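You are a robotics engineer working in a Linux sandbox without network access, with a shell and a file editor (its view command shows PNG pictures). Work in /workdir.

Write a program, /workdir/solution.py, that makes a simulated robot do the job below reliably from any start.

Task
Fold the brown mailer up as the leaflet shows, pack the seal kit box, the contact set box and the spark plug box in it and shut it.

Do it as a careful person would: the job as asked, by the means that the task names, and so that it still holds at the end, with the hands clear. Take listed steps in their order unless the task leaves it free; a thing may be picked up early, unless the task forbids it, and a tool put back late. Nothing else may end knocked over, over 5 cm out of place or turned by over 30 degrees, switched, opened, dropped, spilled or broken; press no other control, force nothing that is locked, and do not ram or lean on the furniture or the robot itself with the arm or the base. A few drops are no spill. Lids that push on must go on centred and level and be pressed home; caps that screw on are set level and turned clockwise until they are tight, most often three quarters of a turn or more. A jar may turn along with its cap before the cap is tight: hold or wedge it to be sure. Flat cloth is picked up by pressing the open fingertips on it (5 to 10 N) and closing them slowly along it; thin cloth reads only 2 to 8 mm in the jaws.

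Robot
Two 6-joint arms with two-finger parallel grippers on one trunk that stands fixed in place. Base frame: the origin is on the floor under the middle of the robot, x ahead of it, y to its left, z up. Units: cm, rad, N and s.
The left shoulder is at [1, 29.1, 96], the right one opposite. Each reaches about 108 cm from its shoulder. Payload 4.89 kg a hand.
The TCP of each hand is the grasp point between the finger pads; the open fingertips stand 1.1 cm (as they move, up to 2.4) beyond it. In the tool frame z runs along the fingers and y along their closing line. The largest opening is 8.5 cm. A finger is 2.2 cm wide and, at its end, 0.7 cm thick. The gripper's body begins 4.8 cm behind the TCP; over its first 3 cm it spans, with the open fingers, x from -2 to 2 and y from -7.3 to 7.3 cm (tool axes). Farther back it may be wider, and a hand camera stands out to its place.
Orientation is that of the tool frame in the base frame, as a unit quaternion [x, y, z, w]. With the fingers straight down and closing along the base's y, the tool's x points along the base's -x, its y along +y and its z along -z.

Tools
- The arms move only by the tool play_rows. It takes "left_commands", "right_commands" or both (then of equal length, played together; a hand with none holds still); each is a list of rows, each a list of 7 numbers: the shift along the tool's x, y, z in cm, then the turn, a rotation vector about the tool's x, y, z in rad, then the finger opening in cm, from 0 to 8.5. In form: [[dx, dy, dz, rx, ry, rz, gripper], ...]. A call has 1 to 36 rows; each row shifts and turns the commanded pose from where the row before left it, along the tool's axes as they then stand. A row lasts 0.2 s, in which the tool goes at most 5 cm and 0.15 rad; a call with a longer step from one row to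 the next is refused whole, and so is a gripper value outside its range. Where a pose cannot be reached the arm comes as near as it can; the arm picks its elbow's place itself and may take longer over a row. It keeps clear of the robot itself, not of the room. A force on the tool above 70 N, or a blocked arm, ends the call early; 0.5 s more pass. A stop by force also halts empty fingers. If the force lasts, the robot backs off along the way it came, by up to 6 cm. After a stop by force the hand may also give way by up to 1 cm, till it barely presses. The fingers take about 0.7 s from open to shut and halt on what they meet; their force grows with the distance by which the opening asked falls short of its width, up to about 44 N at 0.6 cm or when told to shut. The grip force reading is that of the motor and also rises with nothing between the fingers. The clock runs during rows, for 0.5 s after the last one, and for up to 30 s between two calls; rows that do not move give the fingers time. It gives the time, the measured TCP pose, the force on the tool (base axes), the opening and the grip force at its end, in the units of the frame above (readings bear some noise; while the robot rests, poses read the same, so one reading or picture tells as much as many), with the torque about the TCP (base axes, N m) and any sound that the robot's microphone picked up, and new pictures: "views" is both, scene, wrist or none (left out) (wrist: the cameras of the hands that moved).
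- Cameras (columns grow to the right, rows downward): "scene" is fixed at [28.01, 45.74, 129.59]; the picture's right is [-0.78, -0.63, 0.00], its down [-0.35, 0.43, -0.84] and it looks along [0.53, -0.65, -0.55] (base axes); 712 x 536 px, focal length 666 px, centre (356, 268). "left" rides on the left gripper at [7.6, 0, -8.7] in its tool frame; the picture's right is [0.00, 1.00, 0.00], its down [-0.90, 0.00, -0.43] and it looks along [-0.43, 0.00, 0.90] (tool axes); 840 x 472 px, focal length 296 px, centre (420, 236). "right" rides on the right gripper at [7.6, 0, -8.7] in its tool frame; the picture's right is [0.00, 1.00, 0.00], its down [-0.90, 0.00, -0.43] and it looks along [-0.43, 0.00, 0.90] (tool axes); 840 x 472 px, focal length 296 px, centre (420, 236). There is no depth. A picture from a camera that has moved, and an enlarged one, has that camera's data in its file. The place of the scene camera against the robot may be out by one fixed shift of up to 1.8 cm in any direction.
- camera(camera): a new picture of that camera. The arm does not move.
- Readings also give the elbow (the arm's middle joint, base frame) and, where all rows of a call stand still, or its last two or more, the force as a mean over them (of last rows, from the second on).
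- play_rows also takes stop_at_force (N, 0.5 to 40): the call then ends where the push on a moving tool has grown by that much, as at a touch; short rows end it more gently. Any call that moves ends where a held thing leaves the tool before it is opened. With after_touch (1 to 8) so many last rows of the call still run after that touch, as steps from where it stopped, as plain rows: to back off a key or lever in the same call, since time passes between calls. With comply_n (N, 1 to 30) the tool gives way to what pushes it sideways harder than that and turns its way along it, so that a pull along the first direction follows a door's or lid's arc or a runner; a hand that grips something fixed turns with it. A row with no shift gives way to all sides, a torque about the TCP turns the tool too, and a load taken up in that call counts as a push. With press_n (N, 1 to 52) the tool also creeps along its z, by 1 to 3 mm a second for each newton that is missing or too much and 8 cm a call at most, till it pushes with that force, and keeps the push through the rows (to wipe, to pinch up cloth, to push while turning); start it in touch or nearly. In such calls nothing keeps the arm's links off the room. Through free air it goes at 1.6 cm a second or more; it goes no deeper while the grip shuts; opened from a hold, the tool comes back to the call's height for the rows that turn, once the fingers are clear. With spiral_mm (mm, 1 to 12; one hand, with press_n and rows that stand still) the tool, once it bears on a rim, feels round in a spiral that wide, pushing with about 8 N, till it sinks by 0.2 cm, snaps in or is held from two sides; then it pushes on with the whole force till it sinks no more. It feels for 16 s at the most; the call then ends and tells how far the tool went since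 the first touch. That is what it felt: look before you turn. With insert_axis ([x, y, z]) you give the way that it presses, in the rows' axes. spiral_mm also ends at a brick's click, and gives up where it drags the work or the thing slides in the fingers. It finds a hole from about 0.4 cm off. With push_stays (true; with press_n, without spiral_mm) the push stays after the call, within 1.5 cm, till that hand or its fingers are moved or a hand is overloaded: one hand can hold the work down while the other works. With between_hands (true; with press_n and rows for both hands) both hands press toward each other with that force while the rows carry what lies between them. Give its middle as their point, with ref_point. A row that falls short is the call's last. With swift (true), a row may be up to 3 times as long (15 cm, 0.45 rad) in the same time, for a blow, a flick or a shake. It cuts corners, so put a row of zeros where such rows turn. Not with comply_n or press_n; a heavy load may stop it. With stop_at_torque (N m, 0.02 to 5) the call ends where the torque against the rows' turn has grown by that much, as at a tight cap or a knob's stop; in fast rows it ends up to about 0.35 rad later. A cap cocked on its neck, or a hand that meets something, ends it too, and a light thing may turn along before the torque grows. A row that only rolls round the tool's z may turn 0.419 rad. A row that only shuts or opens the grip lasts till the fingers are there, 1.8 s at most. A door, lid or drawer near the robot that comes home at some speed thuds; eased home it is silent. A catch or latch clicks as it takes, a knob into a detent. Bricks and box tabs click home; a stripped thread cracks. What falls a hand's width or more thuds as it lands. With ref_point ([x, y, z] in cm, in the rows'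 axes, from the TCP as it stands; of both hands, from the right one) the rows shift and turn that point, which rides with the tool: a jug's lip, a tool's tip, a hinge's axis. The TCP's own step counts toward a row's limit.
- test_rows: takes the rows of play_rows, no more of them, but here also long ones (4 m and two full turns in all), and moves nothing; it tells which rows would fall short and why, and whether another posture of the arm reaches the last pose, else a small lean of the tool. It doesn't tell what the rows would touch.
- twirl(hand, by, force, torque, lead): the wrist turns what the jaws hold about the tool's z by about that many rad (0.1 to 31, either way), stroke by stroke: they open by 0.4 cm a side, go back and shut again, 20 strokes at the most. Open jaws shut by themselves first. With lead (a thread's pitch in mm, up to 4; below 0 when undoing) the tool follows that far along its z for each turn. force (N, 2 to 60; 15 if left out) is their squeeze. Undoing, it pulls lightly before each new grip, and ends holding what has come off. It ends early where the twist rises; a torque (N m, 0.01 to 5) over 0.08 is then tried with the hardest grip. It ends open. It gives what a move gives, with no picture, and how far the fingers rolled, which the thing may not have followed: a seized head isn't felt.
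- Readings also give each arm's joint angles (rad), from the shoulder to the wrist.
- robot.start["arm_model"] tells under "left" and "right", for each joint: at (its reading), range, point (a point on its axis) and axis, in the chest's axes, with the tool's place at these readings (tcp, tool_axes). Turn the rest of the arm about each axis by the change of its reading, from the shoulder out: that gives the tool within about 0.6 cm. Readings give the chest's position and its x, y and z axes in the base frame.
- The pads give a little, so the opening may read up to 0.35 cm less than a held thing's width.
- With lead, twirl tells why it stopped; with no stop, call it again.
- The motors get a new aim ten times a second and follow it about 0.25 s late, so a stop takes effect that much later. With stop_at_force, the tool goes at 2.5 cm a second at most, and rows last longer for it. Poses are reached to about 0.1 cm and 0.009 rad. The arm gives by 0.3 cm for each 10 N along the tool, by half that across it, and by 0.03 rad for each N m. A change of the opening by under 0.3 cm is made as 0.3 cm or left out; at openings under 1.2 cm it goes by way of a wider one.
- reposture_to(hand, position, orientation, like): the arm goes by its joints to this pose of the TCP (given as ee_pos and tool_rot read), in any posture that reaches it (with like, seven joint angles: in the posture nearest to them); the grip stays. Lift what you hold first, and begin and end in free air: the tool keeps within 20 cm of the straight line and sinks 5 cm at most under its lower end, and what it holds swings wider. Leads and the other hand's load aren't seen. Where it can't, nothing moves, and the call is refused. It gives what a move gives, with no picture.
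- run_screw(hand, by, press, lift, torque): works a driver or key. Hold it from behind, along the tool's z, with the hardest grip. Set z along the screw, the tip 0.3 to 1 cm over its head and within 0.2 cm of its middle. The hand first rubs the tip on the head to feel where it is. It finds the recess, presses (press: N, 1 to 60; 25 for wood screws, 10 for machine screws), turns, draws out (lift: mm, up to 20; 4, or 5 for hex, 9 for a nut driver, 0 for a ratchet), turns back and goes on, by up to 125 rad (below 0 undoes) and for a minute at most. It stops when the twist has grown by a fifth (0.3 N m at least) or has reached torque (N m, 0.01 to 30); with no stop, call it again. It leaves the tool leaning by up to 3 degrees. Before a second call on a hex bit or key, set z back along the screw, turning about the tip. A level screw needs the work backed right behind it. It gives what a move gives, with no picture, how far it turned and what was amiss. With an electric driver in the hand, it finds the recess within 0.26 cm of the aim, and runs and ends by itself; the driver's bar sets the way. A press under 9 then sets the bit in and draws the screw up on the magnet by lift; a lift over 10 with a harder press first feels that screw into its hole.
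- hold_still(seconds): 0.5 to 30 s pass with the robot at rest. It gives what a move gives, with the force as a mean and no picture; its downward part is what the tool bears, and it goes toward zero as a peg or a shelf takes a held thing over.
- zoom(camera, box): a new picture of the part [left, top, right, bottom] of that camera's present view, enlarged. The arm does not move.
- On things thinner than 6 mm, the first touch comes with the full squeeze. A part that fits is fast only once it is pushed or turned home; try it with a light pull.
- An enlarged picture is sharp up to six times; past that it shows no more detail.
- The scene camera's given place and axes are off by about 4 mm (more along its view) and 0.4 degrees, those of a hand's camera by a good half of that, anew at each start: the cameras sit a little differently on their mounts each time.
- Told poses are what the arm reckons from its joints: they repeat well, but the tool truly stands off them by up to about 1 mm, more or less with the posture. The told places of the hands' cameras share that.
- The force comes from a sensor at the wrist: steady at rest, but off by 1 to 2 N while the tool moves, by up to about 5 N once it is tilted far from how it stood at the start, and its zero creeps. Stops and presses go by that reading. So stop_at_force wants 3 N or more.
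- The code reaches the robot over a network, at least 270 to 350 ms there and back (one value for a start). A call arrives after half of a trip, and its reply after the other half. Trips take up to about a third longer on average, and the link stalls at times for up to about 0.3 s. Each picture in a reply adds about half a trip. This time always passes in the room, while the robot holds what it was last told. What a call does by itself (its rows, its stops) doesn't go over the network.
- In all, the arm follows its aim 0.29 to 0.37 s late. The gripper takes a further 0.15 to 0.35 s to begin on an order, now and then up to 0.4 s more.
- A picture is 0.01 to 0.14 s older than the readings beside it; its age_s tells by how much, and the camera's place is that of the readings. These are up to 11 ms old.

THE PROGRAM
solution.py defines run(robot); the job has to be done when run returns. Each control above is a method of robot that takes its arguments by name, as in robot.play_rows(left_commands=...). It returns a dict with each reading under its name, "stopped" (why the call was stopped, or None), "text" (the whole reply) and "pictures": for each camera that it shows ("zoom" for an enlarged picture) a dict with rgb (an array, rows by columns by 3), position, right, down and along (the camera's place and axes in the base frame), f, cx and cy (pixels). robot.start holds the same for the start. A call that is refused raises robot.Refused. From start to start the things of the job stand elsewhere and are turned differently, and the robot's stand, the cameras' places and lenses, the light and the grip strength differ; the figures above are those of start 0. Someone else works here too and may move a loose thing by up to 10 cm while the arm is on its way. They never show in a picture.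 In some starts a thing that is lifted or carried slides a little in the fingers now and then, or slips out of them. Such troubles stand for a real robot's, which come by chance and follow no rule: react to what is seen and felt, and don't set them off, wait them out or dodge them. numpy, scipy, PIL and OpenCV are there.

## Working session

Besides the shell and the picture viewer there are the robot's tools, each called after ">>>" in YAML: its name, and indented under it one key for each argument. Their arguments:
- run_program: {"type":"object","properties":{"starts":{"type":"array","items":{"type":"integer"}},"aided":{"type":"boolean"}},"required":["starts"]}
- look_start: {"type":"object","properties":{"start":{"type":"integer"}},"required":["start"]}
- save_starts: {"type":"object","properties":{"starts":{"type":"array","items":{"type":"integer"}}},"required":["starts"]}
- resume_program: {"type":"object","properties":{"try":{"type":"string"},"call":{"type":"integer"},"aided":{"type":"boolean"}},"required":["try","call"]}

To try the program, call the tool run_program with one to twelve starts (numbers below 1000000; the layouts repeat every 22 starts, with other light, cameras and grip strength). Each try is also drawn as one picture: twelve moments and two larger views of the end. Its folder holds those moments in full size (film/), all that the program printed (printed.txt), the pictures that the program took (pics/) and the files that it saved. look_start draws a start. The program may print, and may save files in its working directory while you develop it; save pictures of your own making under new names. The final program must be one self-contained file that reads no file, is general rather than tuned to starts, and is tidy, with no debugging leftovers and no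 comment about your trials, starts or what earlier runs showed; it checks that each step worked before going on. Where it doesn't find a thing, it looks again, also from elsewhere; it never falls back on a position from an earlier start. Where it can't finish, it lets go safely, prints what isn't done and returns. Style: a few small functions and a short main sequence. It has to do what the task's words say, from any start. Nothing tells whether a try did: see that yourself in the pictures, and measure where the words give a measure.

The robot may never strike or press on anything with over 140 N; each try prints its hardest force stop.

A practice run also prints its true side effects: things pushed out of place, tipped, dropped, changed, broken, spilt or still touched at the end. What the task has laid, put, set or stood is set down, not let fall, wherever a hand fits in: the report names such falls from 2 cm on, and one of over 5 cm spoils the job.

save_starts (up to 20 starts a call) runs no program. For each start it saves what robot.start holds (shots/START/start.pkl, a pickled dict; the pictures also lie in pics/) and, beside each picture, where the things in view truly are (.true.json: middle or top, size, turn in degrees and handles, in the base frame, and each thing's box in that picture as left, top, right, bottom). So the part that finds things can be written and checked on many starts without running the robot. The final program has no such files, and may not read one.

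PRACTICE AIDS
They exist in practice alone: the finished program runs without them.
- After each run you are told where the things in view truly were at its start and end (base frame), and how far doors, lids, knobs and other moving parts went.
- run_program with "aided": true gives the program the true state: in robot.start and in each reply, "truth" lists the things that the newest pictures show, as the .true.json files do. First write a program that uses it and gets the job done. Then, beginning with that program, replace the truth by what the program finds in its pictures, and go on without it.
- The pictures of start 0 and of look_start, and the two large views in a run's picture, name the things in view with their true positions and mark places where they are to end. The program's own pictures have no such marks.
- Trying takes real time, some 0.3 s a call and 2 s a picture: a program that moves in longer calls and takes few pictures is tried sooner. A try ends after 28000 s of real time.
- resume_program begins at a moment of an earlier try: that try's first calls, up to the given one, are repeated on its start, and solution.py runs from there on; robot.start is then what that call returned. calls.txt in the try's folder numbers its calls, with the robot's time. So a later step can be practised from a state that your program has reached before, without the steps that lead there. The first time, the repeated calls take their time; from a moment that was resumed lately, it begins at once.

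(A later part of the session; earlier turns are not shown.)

>>> run_program:
  starts: [310,313,316,319,322,325,328,329,312]
  aided: true

```text
start 310: the program ran to its end; ended at 628 s after 274 calls; force stops 0; side effects: spark plug box was let fall 4 cm into its place; picture: runs/045_start310/film.png
truly, at the start (base frame, cm): brown mailer middle [60.0, 0.1, 74.1], turned -102.0 degrees; seal kit box middle [72.0, -22.1, 74.9], turned 155.0 degrees; brown mailer inside top [60.4, 0.0, 74.3], turned -102.0 degrees; contact set box middle [79.0, -34.3, 74.9], turned 170.0 degrees; spark plug box middle [85.4, 29.6, 75.1], turned -104.0 degrees; brown mailer right inner wall middle [56.0, -18.7, 74.1], turned to 0.0 degrees (shut 90.0, open 0.0); brown mailer right wall top middle [56.6, -15.6, 74.1], turned to 0.0 degrees (shut 90.0, open 0.0); brown mailer left inner wall middle [64.0, 18.8, 74.1], turned to 0.0 degrees (shut 90.0, open 0.0); brown mailer left wall top middle [63.3, 15.7, 74.1], turned to 0.0 degrees (shut 90.0, open 0.0); brown mailer left front ear middle [54.2, 13.5, 74.1], turned to -0.0 degrees (shut 90.0, open 0.0); brown mailer left outer wall middle [62.6, 12.5, 74.1], turned to -0.0 degrees (shut 90.0, open 0.0); brown mailer right outer wall middle [57.3, -12.4, 74.1], turned to -0.0 degrees (shut 90.0, open 0.0); brown mailer right back ear middle [65.7, -13.4, 74.1], turned to 0.0 degrees (shut 90.0, open 0.0); brown mailer right front ear middle [49.2, -9.9, 74.1], turned to -0.0 degrees (shut 90.0, open 0.0); brown mailer left back ear middle [70.7, 10.0, 74.1], turned to 0.0 degrees (shut 90.0, open 0.0); brown mailer right lid wing middle [74.4, -14.1, 74.1], turned to 0.0 degrees (shut 90.0, open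 0.0)
truly, at the end (base frame, cm): brown mailer left wall top middle [61.6, 9.2, 79.9], turned to 93.2 degrees (shut 90.0, open 0.0); brown mailer right wall top middle [60.2, -9.7, 79.9], turned to 93.7 degrees (shut 90.0, open 0.0); brown mailer left outer wall middle [61.6, 9.6, 77.1], turned to 89.5 degrees (shut 90.0, open 0.0); brown mailer right outer wall middle [60.2, -10.1, 77.1], turned to 89.5 degrees (shut 90.0, open 0.0); brown mailer left lid wing middle [61.6, 8.5, 77.6], turned to 88.9 degrees (shut 90.0, open 0.0); brown mailer right lid wing middle [60.3, -9.0, 77.6], turned to 88.9 degrees (shut 90.0, open 0.0); brown mailer left inner wall middle [61.6, 8.9, 77.1], turned to 86.1 degrees (shut 90.0, open 0.0); brown mailer right inner wall middle [60.3, -9.4, 77.1], turned to 85.6 degrees (shut 90.0, open 0.0); brown mailer lid middle [60.9, -0.3, 79.7], turned to 91.1 degrees (shut 90.0, open 0.0); brown mailer front wall middle [55.2, 0.2, 77.0], turned to 89.1 degrees (shut 90.0, open 0.0); brown mailer tuck flap middle [55.5, 0.1, 76.9], turned to 88.5 degrees (shut 90.0, open 0.0); brown mailer back wall middle [66.5, -0.7, 77.1], turned to 91.3 degrees (shut 90.0, open 0.0)
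truly, parts that move: brown mailer right inner wall turns from 90 (shut) to 0 (open) degrees: 0 at the start, 0 to 107.3 on the way, 85.6 at the end; brown mailer right wall top turns from 90 (shut) to 0 (open) degrees: 0 at the start, 0 to 99.1 on the way, 93.7 at the end; brown mailer left inner wall turns from 90 (shut) to 0 (open) degrees: 0 at the start, 0 to 110.7 on the way, 86.1 at the end; brown mailer left wall top turns from 90 (shut) to 0 (open) degrees: 0 at the start, 0 to 93.3 on the way, 93.2 at the end; brown mailer left front ear turns from 90 (shut) to 0 (open) degrees: -0 at the start, -73.1 to 172 on the way, 89.5 at the end; brown mailer left outer wall turns from 90 (shut) to 0 (open) degrees: -0 at the start, -0 to 90.8 on the way, 89.5 at the end; brown mailer right outer wall turns from 90 (shut) to 0 (open) degrees: -0 at the start, -0 to 90.4 on the way, 89.5 at the end; brown mailer right back ear turns from 90 (shut) to 0 (open) degrees: 0 at the start, -70.1 to 164.7 on the way, 89.5 at the end
pack the boxes: forced drop
The mailer is folded, packed and shut.

start 313: the program ran to its end; ended at 756 s after 319 calls; force stops 0; side effects: pk plug was dropped, not set down; spark plug box was let fall 7 cm into its place; picture: runs/045_start313/film.png
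truly, at the start (base frame, cm): brown mailer middle [73.5, 4.7, 74.1], turned -77.0 degrees; seal kit box middle [88.6, -19.9, 74.9], turned -99.0 degrees; brown mailer inside top [73.8, 4.8, 74.3], turned -77.0 degrees; contact set box middle [77.0, -23.2, 74.9], turned -74.0 degrees; spark plug box middle [85.1, 37.1, 75.1], turned -81.0 degrees; brown mailer left front ear middle [62.6, 14.6, 74.1], turned to -0.0 degrees (shut 90.0, open 0.0); brown mailer left inner wall middle [69.3, 23.4, 74.1], turned to 0.0 degrees (shut 90.0, open 0.0); brown mailer left wall top middle [70.0, 20.3, 74.1], turned to 0.0 degrees (shut 90.0, open 0.0); brown mailer left outer wall middle [70.7, 17.2, 74.1], turned to -0.0 degrees (shut 90.0, open 0.0); brown mailer right front ear middle [67.9, -8.8, 74.1], turned to -0.0 degrees (shut 90.0, open 0.0); brown mailer right inner wall middle [77.7, -14.0, 74.1], turned to 0.0 degrees (shut 90.0, open 0.0); brown mailer right wall top middle [77.0, -10.9, 74.1], turned to 0.0 degrees (shut 90.0, open 0.0); brown mailer left back ear middle [79.0, 18.3, 74.1], turned to 0.0 degrees (shut 90.0, open 0.0); brown mailer right outer wall middle [76.3, -7.7, 74.1], turned to -0.0 degrees (shut 90.0, open 0.0); brown mailer front wall middle [65.1, 2.9, 74.1], turned to 0.0 degrees (shut 90.0, open 0.0); brown mailer right back ear middle [84.3, -5.1, 74.1], turned to 0.0 degrees (shut 90.0, open 0.0)
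truly, at the end (base frame, cm): brown mailer middle [71.3, 4.3, 74.2], turned -88.0 degrees; seal kit box middle [72.2, -1.2, 75.2], turned -178.0 degrees; brown mailer inside top [71.7, 4.3, 74.3], turned -88.0 degrees; contact set box middle [71.2, 10.0, 75.2], turned 4.0 degrees; spark plug box middle [71.3, 15.7, 75.1], turned 2.0 degrees; brown mailer left lid wing middle [77.8, 15.3, 85.4], turned to 6.9 degrees (shut 90.0, open 0.0); brown mailer right lid wing middle [79.0, -6.3, 85.3], turned to -1.3 degrees (shut 90.0, open 0.0); brown mailer right wall top middle [71.7, -5.2, 79.9], turned to 94.9 degrees (shut 90.0, open 0.0); brown mailer left wall top middle [71.0, 13.8, 79.9], turned to 93.6 degrees (shut 90.0, open 0.0); brown mailer tuck flap middle [80.5, 4.6, 93.0], turned to -0.0 degrees (shut 90.0, open 0.0); brown mailer right outer wall middle [71.7, -5.6, 77.1], turned to 89.6 degrees (shut 90.0, open 0.0); brown mailer right front ear middle [68.5, -5.4, 77.0], turned to 89.5 degrees (shut 90.0, open 0.0); brown mailer left outer wall middle [70.9, 14.1, 77.1], turned to 89.5 degrees (shut 90.0, open 0.0); brown mailer right inner wall middle [71.7, -4.9, 77.0], turned to 85.4 degrees (shut 90.0, open 0.0); brown mailer left inner wall middle [71.0, 13.4, 77.1], turned to 85.7 degrees (shut 90.0, open 0.0); brown mailer left back ear middle [74.2, 13.9, 77.0], turned to 89.5 degrees (shut 90.0, open 0.0)
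truly, parts that move: brown mailer left front ear turns from 90 (shut) to 0 (open) degrees: -0 at the start, -72.2 to 172 on the way, 89.5 at the end; brown mailer left inner wall turns from 90 (shut) to 0 (open) degrees: 0 at the start, 0 to 110.5 on the way, 85.7 at the end; brown mailer left wall top turns from 90 (shut) to 0 (open) degrees: 0 at the start, 0 to 95.1 on the way, 93.6 at the end; brown mailer left outer wall turns from 90 (shut) to 0 (open) degrees: -0 at the start, -0 to 90.6 on the way, 89.5 at the end; brown mailer right front ear turns from 90 (shut) to 0 (open) degrees: -0 at the start, -73.2 to 171.5 on the way, 89.5 at the end; brown mailer right inner wall turns from 90 (shut) to 0 (open) degrees: 0 at the start, 0 to 109.9 on the way, 85.4 at the end; brown mailer right wall top turns from 90 (shut) to 0 (open) degrees: 0 at the start, 0 to 98.4 on the way, 94.9 at the end; brown mailer left back ear turns from 90 (shut) to 0 (open) degrees: 0 at the start, -65.6 to 172 on the way, 89.5 at the end
pack the boxes: forced drop
Not done: 'pack the boxes' and the steps after it (it is not seen to be done after 14 tries).

start 316: the program ran to its end; ended at 722 s after 287 calls; force stops 0; side effects: none; picture: runs/045_start316/film.png
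truly, at the start (base frame, cm): brown mailer middle [65.1, 5.0, 74.1], turned -99.0 degrees; seal kit box middle [76.4, -31.3, 74.9], turned -173.0 degrees; brown mailer inside top [65.5, 4.9, 74.3], turned -99.0 degrees; contact set box middle [100.3, -20.1, 74.9], turned -178.0 degrees; spark plug box middle [76.5, 36.6, 75.1], turned -56.0 degrees; brown mailer left inner wall middle [67.9, 23.9, 74.1], turned to 0.0 degrees (shut 90.0, open 0.0); brown mailer left wall top middle [67.5, 20.8, 74.1], turned to 0.0 degrees (shut 90.0, open 0.0); brown mailer right inner wall middle [62.2, -14.0, 74.1], turned to 0.0 degrees (shut 90.0, open 0.0); brown mailer left outer wall middle [67.0, 17.6, 74.1], turned to -0.0 degrees (shut 90.0, open 0.0); brown mailer left front ear middle [58.5, 18.1, 74.1], turned to -0.0 degrees (shut 90.0, open 0.0); brown mailer right wall top middle [62.7, -10.9, 74.1], turned to 0.0 degrees (shut 90.0, open 0.0); brown mailer left back ear middle [75.2, 15.5, 74.1], turned to 0.0 degrees (shut 90.0, open 0.0); brown mailer right outer wall middle [63.1, -7.7, 74.1], turned to -0.0 degrees (shut 90.0, open 0.0); brown mailer right front ear middle [54.9, -5.6, 74.1], turned to -0.0 degrees (shut 90.0, open 0.0); brown mailer right back ear middle [71.6, -8.2, 74.1], turned to 0.0 degrees (shut 90.0, open 0.0); brown mailer left lid wing middle [83.5, 13.1, 74.1], turned to 0.0 degrees (shut 90.0, open 0.0)
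truly, at the end (base frame, cm): brown mailer left wall top middle [62.7, 13.7, 79.9], turned to 93.5 degrees (shut 90.0, open 0.0); brown mailer right wall top middle [62.6, -5.3, 79.9], turned to 93.7 degrees (shut 90.0, open 0.0); brown mailer left outer wall middle [62.7, 14.0, 77.1], turned to 89.5 degrees (shut 90.0, open 0.0); brown mailer left lid wing middle [62.7, 12.9, 77.6], turned to 88.9 degrees (shut 90.0, open 0.0); brown mailer right outer wall middle [62.6, -5.7, 77.1], turned to 89.5 degrees (shut 90.0, open 0.0); brown mailer right lid wing middle [62.6, -4.6, 77.6], turned to 88.9 degrees (shut 90.0, open 0.0); brown mailer left inner wall middle [62.7, 13.3, 77.1], turned to 85.8 degrees (shut 90.0, open 0.0); brown mailer right inner wall middle [62.6, -5.0, 77.1], turned to 85.6 degrees (shut 90.0, open 0.0); brown mailer lid middle [62.7, 4.2, 79.7], turned to 91.1 degrees (shut 90.0, open 0.0); brown mailer front wall middle [57.0, 4.2, 77.0], turned to 89.1 degrees (shut 90.0, open 0.0); brown mailer tuck flap middle [57.3, 4.2, 76.9], turned to 88.4 degrees (shut 90.0, open 0.0); brown mailer back wall middle [68.2, 4.2, 77.1], turned to 91.3 degrees (shut 90.0, open 0.0)
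truly, parts that move: brown mailer left inner wall turns from 90 (shut) to 0 (open) degrees: 0 at the start, 0 to 110.5 on the way, 85.8 at the end; brown mailer left wall top turns from 90 (shut) to 0 (open) degrees: 0 at the start, 0 to 95.2 on the way, 93.5 at the end; brown mailer right inner wall turns from 90 (shut) to 0 (open) degrees: 0 at the start, 0 to 106.8 on the way, 85.6 at the end; brown mailer left outer wall turns from 90 (shut) to 0 (open) degrees: -0 at the start, -0 to 90.6 on the way, 89.5 at the end; brown mailer left front ear turns from 90 (shut) to 0 (open) degrees: -0 at the start, -71.2 to 172 on the way, 89.5 at the end; brown mailer right wall top turns from 90 (shut) to 0 (open) degrees: 0 at the start, 0 to 98.1 on the way, 93.7 at the end; brown mailer left back ear turns from 90 (shut) to 0 (open) degrees: 0 at the start, -70.9 to 172 on the way, 89.5 at the end; brown mailer right outer wall turns from 90 (shut) to 0 (open) degrees: -0 at the start, -0 to 90.4 on the way, 89.5 at the end
pack the boxes: forced drop
pack the boxes: the right hand fell short of its aim
The mailer is folded, packed and shut.

start 319: the program ran to its end; ended at 775 s after 343 calls; force stops 0; side effects: pk plug was dropped, not set down; spark plug box was let fall 7 cm into its place; picture: runs/045_start319/film.png
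truly, at the start (base frame, cm): brown mailer middle [77.8, -3.0, 74.1], turned -89.0 degrees; seal kit box middle [72.8, -33.4, 74.9], turned 2.0 degrees; brown mailer inside top [78.2, -3.0, 74.3], turned -89.0 degrees; contact set box middle [73.0, -46.7, 74.9], turned -42.0 degrees; spark plug box middle [80.5, 23.1, 75.1], turned 132.0 degrees; brown mailer left front ear middle [69.2, 8.8, 74.1], turned to -0.0 degrees (shut 90.0, open 0.0); brown mailer front wall middle [69.3, -3.1, 74.1], turned to 0.0 degrees (shut 90.0, open 0.0); brown mailer left outer wall middle [77.6, 9.7, 74.1], turned to -0.0 degrees (shut 90.0, open 0.0); brown mailer left wall top middle [77.6, 13.0, 74.1], turned to 0.0 degrees (shut 90.0, open 0.0); brown mailer left inner wall middle [77.5, 16.1, 74.1], turned to 0.0 degrees (shut 90.0, open 0.0); brown mailer right front ear middle [69.6, -15.1, 74.1], turned to -0.0 degrees (shut 90.0, open 0.0); brown mailer right inner wall middle [78.1, -22.2, 74.1], turned to 0.0 degrees (shut 90.0, open 0.0); brown mailer left back ear middle [86.1, 9.1, 74.1], turned to 0.0 degrees (shut 90.0, open 0.0); brown mailer right wall top middle [78.0, -19.0, 74.1], turned to 0.0 degrees (shut 90.0, open 0.0); brown mailer back wall middle [86.4, -2.9, 74.1], turned to -0.0 degrees (shut 90.0, open 0.0); brown mailer right outer wall middle [78.0, -15.8, 74.1], turned to -0.0 degrees (shut 90.0, open 0.0)
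truly, at the end (base frame, cm): brown mailer middle [66.8, -3.7, 74.2], turned -88.0 degrees; seal kit box middle [67.4, -9.1, 75.2], turned 1.0 degrees; brown mailer inside top [67.2, -3.7, 74.3], turned -88.0 degrees; contact set box middle [66.9, 2.0, 75.2], turned 3.0 degrees; spark plug box middle [66.8, 10.1, 75.1], turned -176.0 degrees; brown mailer left lid wing middle [73.4, 7.3, 85.4], turned to 5.3 degrees (shut 90.0, open 0.0); brown mailer right lid wing middle [74.4, -14.3, 85.3], turned to -0.6 degrees (shut 90.0, open 0.0); brown mailer left wall top middle [66.4, 5.8, 79.9], turned to 93.5 degrees (shut 90.0, open 0.0); brown mailer right wall top middle [67.1, -13.3, 79.9], turned to 94.9 degrees (shut 90.0, open 0.0); brown mailer tuck flap middle [76.2, -3.4, 93.0], turned to -0.0 degrees (shut 90.0, open 0.0); brown mailer left outer wall middle [66.4, 6.1, 77.1], turned to 89.5 degrees (shut 90.0, open 0.0); brown mailer right outer wall middle [67.1, -13.6, 77.1], turned to 89.6 degrees (shut 90.0, open 0.0); brown mailer left inner wall middle [66.4, 5.4, 77.1], turned to 85.8 degrees (shut 90.0, open 0.0); brown mailer right inner wall middle [67.1, -12.9, 77.0], turned to 85.4 degrees (shut 90.0, open 0.0); brown mailer left back ear middle [69.6, 5.9, 77.0], turned to 89.5 degrees (shut 90.0, open 0.0); brown mailer right back ear middle [70.3, -13.1, 77.0], turned to 89.5 degrees (shut 90.0, open 0.0)
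truly, parts that move: brown mailer left front ear turns from 90 (shut) to 0 (open) degrees: -0 at the start, -72.7 to 172 on the way, 89.5 at the end; brown mailer front wall turns from 90 (shut) to 0 (open) degrees: 0 at the start, 0 to 159.9 on the way, 89.3 at the end; brown mailer left outer wall turns from 90 (shut) to 0 (open) degrees: -0 at the start, -0 to 90.8 on the way, 89.5 at the end; brown mailer left wall top turns from 90 (shut) to 0 (open) degrees: 0 at the start, 0 to 95 on the way, 93.5 at the end; brown mailer left inner wall turns from 90 (shut) to 0 (open) degrees: 0 at the start, 0 to 110.7 on the way, 85.8 at the end; brown mailer right front ear turns from 90 (shut) to 0 (open) degrees: -0 at the start, -74.1 to 171.9 on the way, 89.5 at the end; brown mailer right inner wall turns from 90 (shut) to 0 (open) degrees: 0 at the start, 0 to 110.5 on the way, 85.4 at the end; brown mailer left back ear turns from 90 (shut) to 0 (open) degrees: 0 at the start, -68 to 172 on the way, 89.5 at the end
pack the boxes: the seal kit box is not between the jaws
pack the boxes: stopped in row 15 (right hand): the held thing left the tool; the commanded pose is now the measured one
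pack the boxes: forced drop
Not done: 'pack the boxes' and the steps after it (it is not seen to be done after 14 tries).

start 322: the program ran to its end; ended at 743 s after 330 calls; force stops 0; side effects: pk points was dropped, not set down; contact set box was let fall 7 cm into its place; picture: runs/045_start322/film.png
truly, at the start (base frame, cm): brown mailer middle [78.4, 17.2, 74.1], turned -82.0 degrees; seal kit box middle [92.6, -4.1, 74.9], turned 26.0 degrees; brown mailer inside top [78.8, 17.3, 74.3], turned -82.0 degrees; contact set box middle [92.5, -22.9, 74.9], turned -151.0 degrees; spark plug box middle [87.9, 35.5, 75.1], turned 152.0 degrees; brown mailer left front ear middle [68.3, 27.9, 74.1], turned to -0.0 degrees (shut 90.0, open 0.0); brown mailer left outer wall middle [76.5, 29.8, 74.1], turned to -0.0 degrees (shut 90.0, open 0.0); brown mailer left wall top middle [76.1, 33.0, 74.1], turned to 0.0 degrees (shut 90.0, open 0.0); brown mailer left inner wall middle [75.6, 36.2, 74.1], turned to 0.0 degrees (shut 90.0, open 0.0); brown mailer front wall middle [70.0, 16.0, 74.1], turned to 0.0 degrees (shut 90.0, open 0.0); brown mailer left back ear middle [85.0, 30.3, 74.1], turned to 0.0 degrees (shut 90.0, open 0.0); brown mailer right front ear middle [71.8, 4.1, 74.1], turned to -0.0 degrees (shut 90.0, open 0.0); brown mailer right inner wall middle [81.2, -1.7, 74.1], turned to 0.0 degrees (shut 90.0, open 0.0); brown mailer right wall top middle [80.7, 1.4, 74.1], turned to 0.0 degrees (shut 90.0, open 0.0); brown mailer back wall middle [86.9, 18.5, 74.1], turned to -0.0 degrees (shut 90.0, open 0.0); brown mailer right outer wall middle [80.2, 4.6, 74.1], turned to -0.0 degrees (shut 90.0, open 0.0)
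truly, at the end (base frame, cm): 
truly, parts that move: brown mailer left front ear turns from 90 (shut) to 0 (open) degrees: -0 at the start, -71.4 to 172 on the way, 89.5 at the end; brown mailer left outer wall turns from 90 (shut) to 0 (open) degrees: -0 at the start, -0 to 90.7 on the way, 89.5 at the end; brown mailer left wall top turns from 90 (shut) to 0 (open) degrees: 0 at the start, 0 to 95 on the way, 93.6 at the end; brown mailer left inner wall turns from 90 (shut) to 0 (open) degrees: 0 at the start, 0 to 110.8 on the way, 85.7 at the end; brown mailer front wall turns from 90 (shut) to 0 (open) degrees: 0 at the start, -0.1 to 159.5 on the way, 89.1 at the end; brown mailer left back ear turns from 90 (shut) to 0 (open) degrees: 0 at the start, -68.9 to 172 on the way, 89.5 at the end; brown mailer right front ear turns from 90 (shut) to 0 (open) degrees: -0 at the start, -73.1 to 172 on the way, 89.5 at the end; brown mailer right inner wall turns from 90 (shut) to 0 (open) degrees: 0 at the start, 0 to 106.8 on the way, 85.4 at the end
pack the boxes: forced drop
pack the boxes: a finger met the contact set box
pack the boxes: a finger met the contact set box
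pack the boxes: a finger met the contact set box
pack the boxes: a finger met the contact set box
pack the boxes: a finger met the contact set box
pack the boxes: a finger met the contact set box
pack the boxes: a finger met the contact set box
pack the boxes: a finger met the contact set box
pack the boxes: a finger met the contact set box
pack the boxes: a finger met the contact set box
pack the boxes: a finger met the contact set box
Not done: 'pack the boxes' and the steps after it (it is not seen to be done after 14 tries).

start 325: the program ran to its end; ended at 663 s after 286 calls; force stops 0; side effects: pk plug was dropped, not set down; spark plug box was let fall 7 cm into its place; picture: runs/045_start325/film.png
truly, at the start (base frame, cm): brown mailer middle [61.1, 11.3, 74.1], turned -119.0 degrees; seal kit box middle [61.7, -11.6, 74.9], turned 96.0 degrees; brown mailer inside top [61.5, 11.1, 74.3], turned -119.0 degrees; contact set box middle [69.9, -23.1, 74.9], turned -51.0 degrees; spark plug box middle [72.5, 36.8, 75.1], turned -58.0 degrees; brown mailer left inner wall middle [70.3, 28.1, 74.1], turned to 0.0 degrees (shut 90.0, open 0.0); brown mailer right lid wing middle [70.9, -6.4, 74.1], turned to 0.0 degrees (shut 90.0, open 0.0); brown mailer right back ear middle [62.8, -3.3, 74.1], turned to 0.0 degrees (shut 90.0, open 0.0); brown mailer right inner wall middle [51.9, -5.6, 74.1], turned to 0.0 degrees (shut 90.0, open 0.0); brown mailer left wall top middle [68.8, 25.3, 74.1], turned to 0.0 degrees (shut 90.0, open 0.0); brown mailer right wall top middle [53.5, -2.8, 74.1], turned to 0.0 degrees (shut 90.0, open 0.0); brown mailer left outer wall middle [67.2, 22.5, 74.1], turned to -0.0 degrees (shut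 90.0, open 0.0); brown mailer left front ear middle [59.5, 25.8, 74.1], turned to -0.0 degrees (shut 90.0, open 0.0); brown mailer right outer wall middle [55.0, 0.1, 74.1], turned to -0.0 degrees (shut 90.0, open 0.0); brown mailer left back ear middle [74.2, 17.8, 74.1], turned to 0.0 degrees (shut 90.0, open 0.0); brown mailer lid middle [76.0, 3.2, 74.1], turned to -0.0 degrees (shut 90.0, open 0.0)
truly, at the end (base frame, cm): brown mailer left wall top middle [62.3, 14.0, 79.9], turned to 93.5 degrees (shut 90.0, open 0.0); brown mailer right wall top middle [62.1, -5.0, 79.9], turned to 93.7 degrees (shut 90.0, open 0.0); brown mailer left outer wall middle [62.3, 14.4, 77.1], turned to 89.5 degrees (shut 90.0, open 0.0); brown mailer left lid wing middle [62.3, 13.3, 77.6], turned to 88.9 degrees (shut 90.0, open 0.0); brown mailer right outer wall middle [62.1, -5.3, 77.1], turned to 89.5 degrees (shut 90.0, open 0.0); brown mailer right lid wing middle [62.1, -4.2, 77.6], turned to 88.9 degrees (shut 90.0, open 0.0); brown mailer left inner wall middle [62.3, 13.7, 77.1], turned to 85.8 degrees (shut 90.0, open 0.0); brown mailer right inner wall middle [62.1, -4.6, 77.1], turned to 85.6 degrees (shut 90.0, open 0.0); brown mailer lid middle [62.2, 4.5, 79.7], turned to 91.1 degrees (shut 90.0, open 0.0); brown mailer front wall middle [56.5, 4.6, 77.0], turned to 89.1 degrees (shut 90.0, open 0.0); brown mailer tuck flap middle [56.8, 4.6, 76.9], turned to 88.4 degrees (shut 90.0, open 0.0); brown mailer back wall middle [67.8, 4.4, 77.1], turned to 91.3 degrees (shut 90.0, open 0.0)
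truly, parts that move: brown mailer left inner wall turns from 90 (shut) to 0 (open) degrees: 0 at the start, 0 to 110.8 on the way, 85.8 at the end; brown mailer right lid wing turns from 90 (shut) to 0 (open) degrees: 0 at the start, -1.5 to 99.4 on the way, 88.9 at the end; brown mailer right back ear turns from 90 (shut) to 0 (open) degrees: 0 at the start, -72 to 164.2 on the way, 89.5 at the end; brown mailer right inner wall turns from 90 (shut) to 0 (open) degrees: 0 at the start, 0 to 107.7 on the way, 85.6 at the end; brown mailer left wall top turns from 90 (shut) to 0 (open) degrees: 0 at the start, 0 to 95.2 on the way, 93.5 at the end; brown mailer right wall top turns from 90 (shut) to 0 (open) degrees: 0 at the start, -0.6 to 98.1 on the way, 93.7 at the end; brown mailer left outer wall turns from 90 (shut) to 0 (open) degrees: -0 at the start, -0 to 90.9 on the way, 89.5 at the end; brown mailer left front ear turns from 90 (shut) to 0 (open) degrees: -0 at the start, -72.2 to 172 on the way, 89.5 at the end
pack the boxes: forced drop
The mailer is folded, packed and shut.

start 328: the program ran to its end; ended at 703 s after 295 calls; force stops 0; side effects: pk plug was dropped, not set down; spark plug box was let fall 6 cm into its place; picture: runs/045_start328/film.png
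truly, at the start (base frame, cm): brown mailer middle [76.6, 0.0, 74.1], turned 31.0 degrees; seal kit box middle [68.6, -25.4, 74.9], turned -113.0 degrees; brown mailer inside top [76.4, 0.4, 74.3], turned 31.0 degrees; contact set box middle [80.6, -21.9, 74.9], turned -91.0 degrees; spark plug box middle [76.5, 40.3, 75.1], turned 89.0 degrees; brown mailer tuck flap middle [63.7, 21.4, 74.1], turned to -0.0 degrees (shut 90.0, open 0.0); brown mailer right lid wing middle [77.0, 20.2, 74.1], turned to 0.0 degrees (shut 90.0, open 0.0); brown mailer lid middle [67.8, 14.5, 74.1], turned to -0.0 degrees (shut 90.0, open 0.0); brown mailer right back ear middle [82.5, 13.5, 74.1], turned to 0.0 degrees (shut 90.0, open 0.0); brown mailer left inner wall middle [60.3, -9.9, 74.1], turned to 0.0 degrees (shut 90.0, open 0.0); brown mailer left lid wing middle [58.5, 9.0, 74.1], turned to 0.0 degrees (shut 90.0, open 0.0); brown mailer back wall middle [72.2, 7.4, 74.1], turned to -0.0 degrees (shut 90.0, open 0.0); brown mailer left wall top middle [63.0, -8.3, 74.1], turned to 0.0 degrees (shut 90.0, open 0.0); brown mailer left front ear middle [70.8, -13.4, 74.1], turned to -0.0 degrees (shut 90.0, open 0.0); brown mailer left outer wall middle [65.7, -6.6, 74.1], turned to -0.0 degrees (shut 90.0, open 0.0); brown mailer left back ear middle [62.0, 1.0, 74.1], turned to 0.0 degrees (shut 90.0, open 0.0)
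truly, at the end (base frame, cm): brown mailer left wall top middle [62.1, 13.0, 79.9], turned to 92.7 degrees (shut 90.0, open 0.0); brown mailer right wall top middle [62.0, -6.0, 79.9], turned to 93.7 degrees (shut 90.0, open 0.0); brown mailer left outer wall middle [62.1, 13.4, 77.1], turned to 89.5 degrees (shut 90.0, open 0.0); brown mailer left lid wing middle [62.2, 12.3, 77.6], turned to 88.9 degrees (shut 90.0, open 0.0); brown mailer right outer wall middle [62.0, -6.3, 77.1], turned to 89.5 degrees (shut 90.0, open 0.0); brown mailer right lid wing middle [62.0, -5.2, 77.6], turned to 88.9 degrees (shut 90.0, open 0.0); brown mailer left inner wall middle [62.1, 12.7, 77.1], turned to 86.6 degrees (shut 90.0, open 0.0); brown mailer right inner wall middle [62.0, -5.6, 77.1], turned to 85.6 degrees (shut 90.0, open 0.0); brown mailer lid middle [62.1, 3.5, 79.7], turned to 91.1 degrees (shut 90.0, open 0.0); brown mailer front wall middle [56.4, 3.6, 77.0], turned to 89.1 degrees (shut 90.0, open 0.0); brown mailer tuck flap middle [56.7, 3.6, 76.9], turned to 88.4 degrees (shut 90.0, open 0.0); brown mailer back wall middle [67.6, 3.5, 77.1], turned to 91.3 degrees (shut 90.0, open 0.0)
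truly, parts that move: brown mailer tuck flap turns from 90 (shut) to 0 (open) degrees: -0 at the start, -0 to 108.9 on the way, 88.4 at the end; brown mailer right lid wing turns from 90 (shut) to 0 (open) degrees: 0 at the start, -5 to 99.5 on the way, 88.9 at the end; brown mailer lid turns from 90 (shut) to 0 (open) degrees: -0 at the start, -42.8 to 91.1 on the way, 91.1 at the end; brown mailer right back ear turns from 90 (shut) to 0 (open) degrees: 0 at the start, -70 to 162.2 on the way, 89.5 at the end; brown mailer left inner wall turns from 90 (shut) to 0 (open) degrees: 0 at the start, 0 to 110.9 on the way, 86.6 at the end; brown mailer left lid wing turns from 90 (shut) to 0 (open) degrees: 0 at the start, -2.1 to 101.1 on the way, 88.9 at the end; brown mailer back wall turns from 90 (shut) to 0 (open) degrees: -0 at the start, -0 to 158.6 on the way, 91.3 at the end; brown mailer left wall top turns from 90 (shut) to 0 (open) degrees: 0 at the start, -0.8 to 92.7 on the way, 92.7 at the end
pack the boxes: forced drop
The mailer is folded, packed and shut.

start 329: the program ran to its end; ended at 761 s after 346 calls; force stops 0; side effects: none; picture: runs/045_start329/film.png
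truly, at the start (base frame, cm): brown mailer middle [66.4, 9.0, 74.1], turned -118.0 degrees; seal kit box middle [75.1, -22.5, 74.9], turned 73.0 degrees; brown mailer inside top [66.7, 8.8, 74.3], turned -118.0 degrees; contact set box middle [94.6, -28.6, 74.9], turned -62.0 degrees; spark plug box middle [90.0, 29.6, 75.1], turned -96.0 degrees; brown mailer front wall middle [58.8, 12.9, 74.1], turned to 0.0 degrees (shut 90.0, open 0.0); brown mailer left front ear middle [64.5, 23.5, 74.1], turned to -0.0 degrees (shut 90.0, open 0.0); brown mailer right front ear middle [53.3, 2.3, 74.1], turned to -0.0 degrees (shut 90.0, open 0.0); brown mailer left outer wall middle [72.3, 20.2, 74.1], turned to -0.0 degrees (shut 90.0, open 0.0); brown mailer left wall top middle [73.8, 23.1, 74.1], turned to 0.0 degrees (shut 90.0, open 0.0); brown mailer right inner wall middle [57.4, -8.0, 74.1], turned to 0.0 degrees (shut 90.0, open 0.0); brown mailer right outer wall middle [60.4, -2.3, 74.1], turned to -0.0 degrees (shut 90.0, open 0.0); brown mailer left inner wall middle [75.3, 25.9, 74.1], turned to 0.0 degrees (shut 90.0, open 0.0); brown mailer right wall top middle [58.9, -5.2, 74.1], turned to 0.0 degrees (shut 90.0, open 0.0); brown mailer back wall middle [73.9, 5.0, 74.1], turned to -0.0 degrees (shut 90.0, open 0.0); brown mailer left back ear middle [79.4, 15.6, 74.1], turned to 0.0 degrees (shut 90.0, open 0.0)
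truly, at the end (base frame, cm): brown mailer middle [61.9, 3.6, 74.2], turned -91.0 degrees; seal kit box middle [62.5, -1.9, 75.2], turned -2.0 degrees; brown mailer inside top [62.3, 3.6, 74.3], turned -91.0 degrees; contact set box middle [62.5, 9.2, 75.2], turned 1.0 degrees; spark plug box middle [62.1, 21.9, 75.2], turned -4.0 degrees; brown mailer right lid wing middle [69.0, -7.4, 85.3], turned to -1.4 degrees (shut 90.0, open 0.0); brown mailer left lid wing middle [69.1, 14.3, 85.4], turned to 7.8 degrees (shut 90.0, open 0.0); brown mailer left wall top middle [62.1, 13.1, 79.9], turned to 93.4 degrees (shut 90.0, open 0.0); brown mailer right wall top middle [61.7, -5.9, 79.9], turned to 95.0 degrees (shut 90.0, open 0.0); brown mailer tuck flap middle [71.4, 3.4, 92.9], turned to -0.0 degrees (shut 90.0, open 0.0); brown mailer left outer wall middle [62.1, 13.5, 77.1], turned to 89.5 degrees (shut 90.0, open 0.0); brown mailer right outer wall middle [61.7, -6.2, 77.1], turned to 89.6 degrees (shut 90.0, open 0.0); brown mailer left inner wall middle [62.1, 12.7, 77.1], turned to 85.8 degrees (shut 90.0, open 0.0); brown mailer right inner wall middle [61.7, -5.6, 77.0], turned to 85.4 degrees (shut 90.0, open 0.0); brown mailer right back ear middle [64.9, -6.0, 77.0], turned to 89.5 degrees (shut 90.0, open 0.0); brown mailer left back ear middle [65.3, 13.0, 77.0], turned to 89.5 degrees (shut 90.0, open 0.0)
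truly, parts that move: brown mailer front wall turns from 90 (shut) to 0 (open) degrees: 0 at the start, 0 to 159.4 on the way, 89.3 at the end; brown mailer left front ear turns from 90 (shut) to 0 (open) degrees: -0 at the start, -72.7 to 172 on the way, 89.5 at the end; brown mailer right front ear turns from 90 (shut) to 0 (open) degrees: -0 at the start, -72.7 to 171.4 on the way, 89.5 at the end; brown mailer left outer wall turns from 90 (shut) to 0 (open) degrees: -0 at the start, -0 to 90.8 on the way, 89.5 at the end; brown mailer left wall top turns from 90 (shut) to 0 (open) degrees: 0 at the start, 0 to 95 on the way, 93.4 at the end; brown mailer right inner wall turns from 90 (shut) to 0 (open) degrees: 0 at the start, 0 to 107.1 on the way, 85.4 at the end; brown mailer right outer wall turns from 90 (shut) to 0 (open) degrees: -0 at the start, -0 to 90.4 on the way, 89.6 at the end; brown mailer left inner wall turns from 90 (shut) to 0 (open) degrees: 0 at the start, 0 to 111.4 on the way, 85.8 at the end
lay the blank out: the mailer has been moved
lay the blank out: the mailer has been moved
pack the boxes: forced drop
pack the boxes: the left hand fell short of its aim
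pack the boxes: the spark plug box is not between the jaws
pack the boxes: the spark plug box is not between the jaws
pack the boxes: the spark plug box is not between the jaws
pack the boxes: the spark plug box is not between the jaws
pack the boxes: the spark plug box is not between the jaws
Not done: 'pack the boxes' and the steps after it (it is not seen to be done after 14 tries).

start 312: the program ran to its end; ended at 123 s after 62 calls; force stops 0; side effects: none; picture: runs/045_start312/film.png
truly, at the start (base frame, cm): brown mailer middle [70.9, 0.5, 74.1], turned -105.0 degrees; seal kit box middle [80.5, -25.7, 74.9], turned -139.0 degrees; brown mailer inside top [71.3, 0.4, 74.3], turned -105.0 degrees; contact set box middle [93.7, -20.0, 74.9], turned 169.0 degrees; spark plug box middle [96.8, 41.8, 75.1], turned 92.0 degrees; brown mailer right inner wall middle [65.9, -18.0, 74.1], turned to 0.0 degrees (shut 90.0, open 0.0); brown mailer right wall top middle [66.7, -14.9, 74.1], turned to 0.0 degrees (shut 90.0, open 0.0); brown mailer right outer wall middle [67.6, -11.8, 74.1], turned to -0.0 degrees (shut 90.0, open 0.0); brown mailer right front ear middle [59.7, -8.8, 74.1], turned to -0.0 degrees (shut 90.0, open 0.0); brown mailer right back ear middle [75.9, -13.3, 74.1], turned to 0.0 degrees (shut 90.0, open 0.0); brown mailer left front ear middle [65.9, 14.3, 74.1], turned to -0.0 degrees (shut 90.0, open 0.0); brown mailer left inner wall middle [76.0, 19.0, 74.1], turned to 0.0 degrees (shut 90.0, open 0.0); brown mailer left wall top middle [75.1, 15.9, 74.1], turned to 0.0 degrees (shut 90.0, open 0.0); brown mailer left outer wall middle [74.3, 12.8, 74.1], turned to -0.0 degrees (shut 90.0, open 0.0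); brown mailer right lid wing middle [84.5, -14.4, 74.1], turned to 0.0 degrees (shut 90.0, open 0.0); brown mailer front wall middle [62.7, 2.7, 74.1], turned to 0.0 degrees (shut 90.0, open 0.0)
truly, at the end (base frame, cm): brown mailer middle [70.9, 0.5, 74.1], turned -105.0 degrees; seal kit box middle [80.5, -25.7, 74.9], turned -139.0 degrees; brown mailer inside top [71.3, 0.4, 74.3], turned -105.0 degrees; contact set box middle [90.8, -31.0, 74.9], turned -180.0 degrees; spark plug box middle [96.8, 41.8, 75.1], turned 92.0 degrees; brown mailer right inner wall middle [65.9, -18.0, 74.1], turned to -0.0 degrees (shut 90.0, open 0.0); brown mailer right wall top middle [66.7, -14.9, 74.1], turned to -0.0 degrees (shut 90.0, open 0.0); brown mailer left front ear middle [65.9, 14.3, 74.1], turned to -0.0 degrees (shut 90.0, open 0.0); brown mailer left inner wall middle [76.0, 19.0, 74.1], turned to 0.0 degrees (shut 90.0, open 0.0); brown mailer right outer wall middle [67.6, -11.8, 74.1], turned to -0.0 degrees (shut 90.0, open 0.0); brown mailer left wall top middle [75.1, 15.9, 74.1], turned to 0.0 degrees (shut 90.0, open 0.0); brown mailer right back ear middle [75.9, -13.3, 74.1], turned to 0.0 degrees (shut 90.0, open 0.0); brown mailer left outer wall middle [74.3, 12.8, 74.1], turned to -0.0 degrees (shut 90.0, open 0.0); brown mailer right front ear middle [59.7, -8.8, 74.1], turned to -0.0 degrees (shut 90.0, open 0.0); brown mailer right lid wing middle [84.5, -14.4, 74.1], turned to 0.0 degrees (shut 90.0, open 0.0); brown mailer left back ear middle [82.2, 9.9, 74.1], turned to 0.0 degrees (shut 90.0, open 0.0)
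truly, parts that move: brown mailer right inner wall turns from 90 (shut) to 0 (open) degrees: 0 at the start, 0 to 0 on the way, -0 at the end; brown mailer right wall top turns from 90 (shut) to 0 (open) degrees: 0 at the start, 0 to 0 on the way, -0 at the end; brown mailer right outer wall turns from 90 (shut) to 0 (open) degrees: -0 at the start, -0 to -0 on the way, -0 at the end; brown mailer right front ear turns from 90 (shut) to 0 (open) degrees: -0 at the start, -0 to -0 on the way, -0 at the end; brown mailer right back ear turns from 90 (shut) to 0 (open) degrees: 0 at the start, 0 to 0 on the way, 0 at the end; brown mailer left front ear turns from 90 (shut) to 0 (open) degrees: -0 at the start, -0 to -0 on the way, -0 at the end; brown mailer left inner wall turns from 90 (shut) to 0 (open) degrees: 0 at the start, 0 to 0 on the way, 0 at the end; brown mailer left wall top turns from 90 (shut) to 0 (open) degrees: 0 at the start, 0 to 0 on the way, 0 at the end
move the spark plug box out of the way: the left hand fell short of its aim
move the spark plug box out of the way: the left hand fell short of its aim
move the spark plug box out of the way: the left hand fell short of its aim
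move the spark plug box out of the way: the left hand fell short of its aim
move the spark plug box out of the way: the left hand fell short of its aim
Not done: 'move the spark plug box out of the way' and the steps after it (it is not seen to be done after 5 tries).
```

```bash
cd /workdir/dev; cut -c1-230 /workdir/runs/045_start312/log.txt | head -70
```

```text
1 _park2:0 t2 L [56.0,22.0,25.0] F[0,0,0] R [56.0,-21.9,25.0] F[1,0,0] 
    BOX spark plug box [98.59,44.18,91.06]  true [96.8,41.8,75.1,92.0]
4 _park2:0 t8 L [-8.7,20.5,25.0] F[-1,0,0] R [2.9,-22.0,25.1] F[0,0,0] 
    SEE True [70.94,0.75,-15.2] amiss 0.0060  (0s)
    err [0.04,0.25,-0.2] 
    BOX spark plug box [98.06,43.82,90.44]  true [96.8,41.8,75.1,92.0]
    EDGE 57.2 {'seal kit box': [80.7, -25.5, 41.3], 'contact set box': [94.8, -19.6, -10.6], 'spark plug box': [98.6, 44.2, 91.1]}
7 feel_table:4 t12 L [-2.4,12.5,10.0] F[-1,0,0] R [4.4,-12.5,10.0] F[0,0,0] 
8 feel_table:6 t14 L [-0.6,5.7,2.5] F[-1,0,0] R F[0,0,0] 
9 feel_table:7 t17 L [-0.6,5.8,0.4] F[-1,0,2] R F[0,0,0] stopped in row 11 (left hand): the force on the tool changed by as much as was asked; the commanded pose now l
10 feel_table:9 t19 L [-2.4,12.6,10.0] F[0,0,0] R F[0,0,0] 
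11 feel_table:6 t20 L F[0,0,0] R [2.6,-5.7,2.6] F[1,0,0] 
12 feel_table:7 t23 L F[0,0,0] R [2.6,-5.7,0.4] F[0,0,1] stopped in row 11 (right hand): the force on the tool changed by as much as was asked; the commanded pose now 
13 feel_table:9 t25 L F[0,0,0] R [4.4,-12.5,10.1] F[0,0,0] 
14 _park2:0 t27 L [-8.6,20.5,25.0] F[0,0,0] R [2.8,-22.0,25.0] F[0,0,0] 
    SEE True [70.92,0.74,-15.18] amiss 0.0053  (0s)
    err [0.02,0.24,-0.18] 
    BOX spark plug box [98.04,43.83,89.99]  true [96.8,41.8,75.1,92.0]
17 pick:6 t32 L F[0,0,0] R [28.4,-13.4,10.2] F[1,0,0] g6.45/0 
    BOX contact set box [93.58,-20.0,168.34]  true [93.7,-20.0,74.9,169.0]
19 pick:15 t35 L F[0,0,0] R [27.2,-14.1,4.7] F[0,0,0] g6.45/0 
20 pick:16 t37 L F[0,0,0] R [27.3,-14.1,1.2] F[0,0,1] g6.45/0 
21 pick:17 t39 L F[0,0,0] R [27.3,-14.0,0.7] F[1,0,0] g4.00/9 
22 pick:20 t41 L F[0,0,0] R [27.2,-14.1,4.2] F[1,0,-1] g4.00/8 
23 put_aside:5 t42 L F[0,0,0] R [27.4,-25.5,4.2] F[0,0,0] g4.00/8 
24 set_down:3 t44 L F[0,0,0] R [27.4,-25.5,2.4] F[0,0,0] g4.00/8 
25 set_down:5 t46 L F[0,0,0] R [27.3,-25.5,0.7] F[0,0,0] g3.95/8 stopped in row 7 (right hand): the force on the tool changed by as much as was asked; the commanded pose now l
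26 set_down:7 t48 L F[0,0,0] R [27.3,-25.5,1.0] F[0,0,1] g5.60/0 
27 set_down:8 t50 L F[0,0,0] R [27.3,-25.5,4.2] F[0,0,0] g5.60/0 
28 _park2:0 t52 L [-8.6,20.4,25.0] F[0,0,0] R [2.8,-22.0,24.9] F[0,0,0] 
    SEE True [70.93,0.76,-15.18] amiss 0.0054  (0s)
    err [0.03,0.26,-0.18] 
    BOX spark plug box [98.01,43.87,90.9]  true [96.8,41.8,75.1,92.0]
31 pick:6 t58 L [14.6,48.3,23.0] F[0,0,0] g4.80/0 R F[0,0,1]  left hand out of reach, approached as far as the arm can: row 12 (row 12: joint 3 at its end (1 is at the shoulder); short by 1.0 cm and 0.035 rad)
PRINT move the spark plug box out of the way: the left hand fell short of its aim
32 let_go:10 t60 L [14.6,48.2,23.3] F[0,1,0] g6.28/0 R [2.8,-22.0,25.0] F[0,0,0] 
33 let_go:15 t62 L [14.4,48.2,24.3] F[0,1,0] g6.28/0 R [2.8,-22.0,25.0] F[0,0,0] 
34 _park2:0 t66 L [-8.8,20.5,25.1] F[0,0,0] R [2.9,-22.0,25.1] F[0,0,0] 
    SEE True [70.93,0.76,-15.2] amiss 0.0053  (0s)
    err [0.03,0.26,-0.2] 
    BOX spark plug box [97.93,43.78,90.83]  true [96.8,41.8,75.1,92.0]
37 pick:6 t71 L [14.6,48.3,23.0] F[0,1,0] g4.85/0 R F[0,0,0]  left hand out of reach, approached as far as the arm can: row 12 (row 12: joint 3 at its end (1 is at the shoulder); short by 1.1 cm and 0.052 rad)
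PRINT move the spark plug box out of the way: the left hand fell short of its aim
38 let_go:10 t73 L [14.6,48.2,23.3] F[0,1,0] g6.33/0 R [2.9,-22.0,25.1] F[0,0,0] 
39 let_go:15 t75 L [14.5,48.2,24.3] F[0,0,0] g6.33/0 R [2.9,-22.0,25.1] F[0,0,0] 
40 _park2:0 t78 L [-8.7,20.4,25.1] F[0,0,0] R [2.9,-22.0,25.1] F[0,0,0] 
    SEE True [70.94,0.76,-15.18] amiss 0.0053  (0s)
    err [0.04,0.26,-0.18] 
    BOX spark plug box [97.97,43.82,90.26]  true [96.8,41.8,75.1,92.0]
43 pick:6 t84 L [14.5,48.4,23.2] F[0,0,0] g4.88/0 R F[0,0,0]  left hand out of reach, approached as far as the arm can: row 12 (row 12: joint 3 at its end (1 is at the shoulder); short by 1.0 cm and 0.035 rad)
PRINT move the spark plug box out of the way: the left hand fell short of its aim
44 let_go:10 t86 L [14.5,48.3,23.4] F[0,0,0] g6.35/0 R [2.9,-22.0,25.1] F[0,0,0] 
45 let_go:15 t88 L [14.4,48.2,24.2] F[0,0,0] g6.35/0 R [2.9,-22.0,25.1] F[0,0,0] 
46 _park2:0 t91 L [-8.6,20.3,25.1] F[0,0,0] R [2.9,-22.0,25.1] F[1,0,0] 
    SEE True [70.94,0.8,-15.21] amiss 0.0053  (0s)
    err [0.04,0.3,-0.21] 
    BOX spark plug box [97.94,43.86,90.8]  true [96.8,41.8,75.1,92.0]
49 pick:6 t97 L [14.5,48.4,23.0] F[0,1,0] g4.80/0 R F[0,0,0]  left hand out of reach, approached as far as the arm can: row 12 (row 12: joint 3 at its end (1 is at the shoulder); short by 1.0 cm and 0.035 rad)
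PRINT move the spark plug box out of the way: the left hand fell short of its aim
50 let_go:10 t98 L [14.5,48.3,23.3] F[0,0,0] g6.33/0 R [2.9,-22.0,25.1] F[0,0,0] 
51 let_go:15 t101 L [14.3,48.2,24.2] F[0,1,0] g6.33/0 R [2.9,-22.0,25.1] F[0,0,0] 
52 _park2:0 t104 L [-8.7,20.4,25.1] F[0,0,0] R [2.9,-22.0,25.1] F[0,0,0] 
    SEE True [70.93,0.76,-15.19] amiss 0.0054  (0s)
    err [0.03,0.26,-0.19] 
    BOX spark plug box [97.94,43.84,90.0]  true [96.8,41.8,75.1,92.0]
55 pick:6 t110 L [14.6,48.4,23.0] F[0,1,0] g4.80/0 R F[1,0,0]  left hand out of reach, approached as far as the arm can: row 12 (row 12: joint 3 at its end (1 is at the shoulder); short by 1.0 cm and 0.035 rad)
PRINT move the spark plug box out of the way: the left hand fell short of its aim
56 let_go:10 t111 L [14.5,48.3,23.4] F[0,1,0] g6.28/0 R [2.9,-22.0,25.1] F[0,1,0] 
57 let_go:15 t114 L [14.5,48.2,24.3] F[0,1,0] g6.28/0 R [2.9,-22.0,25.1] F[0,0,0] 
58 _park2:0 t117 L [-8.5,20.4,25.1] F[0,0,0] R [2.9,-22.0,25.1] F[0,0,0] 
```

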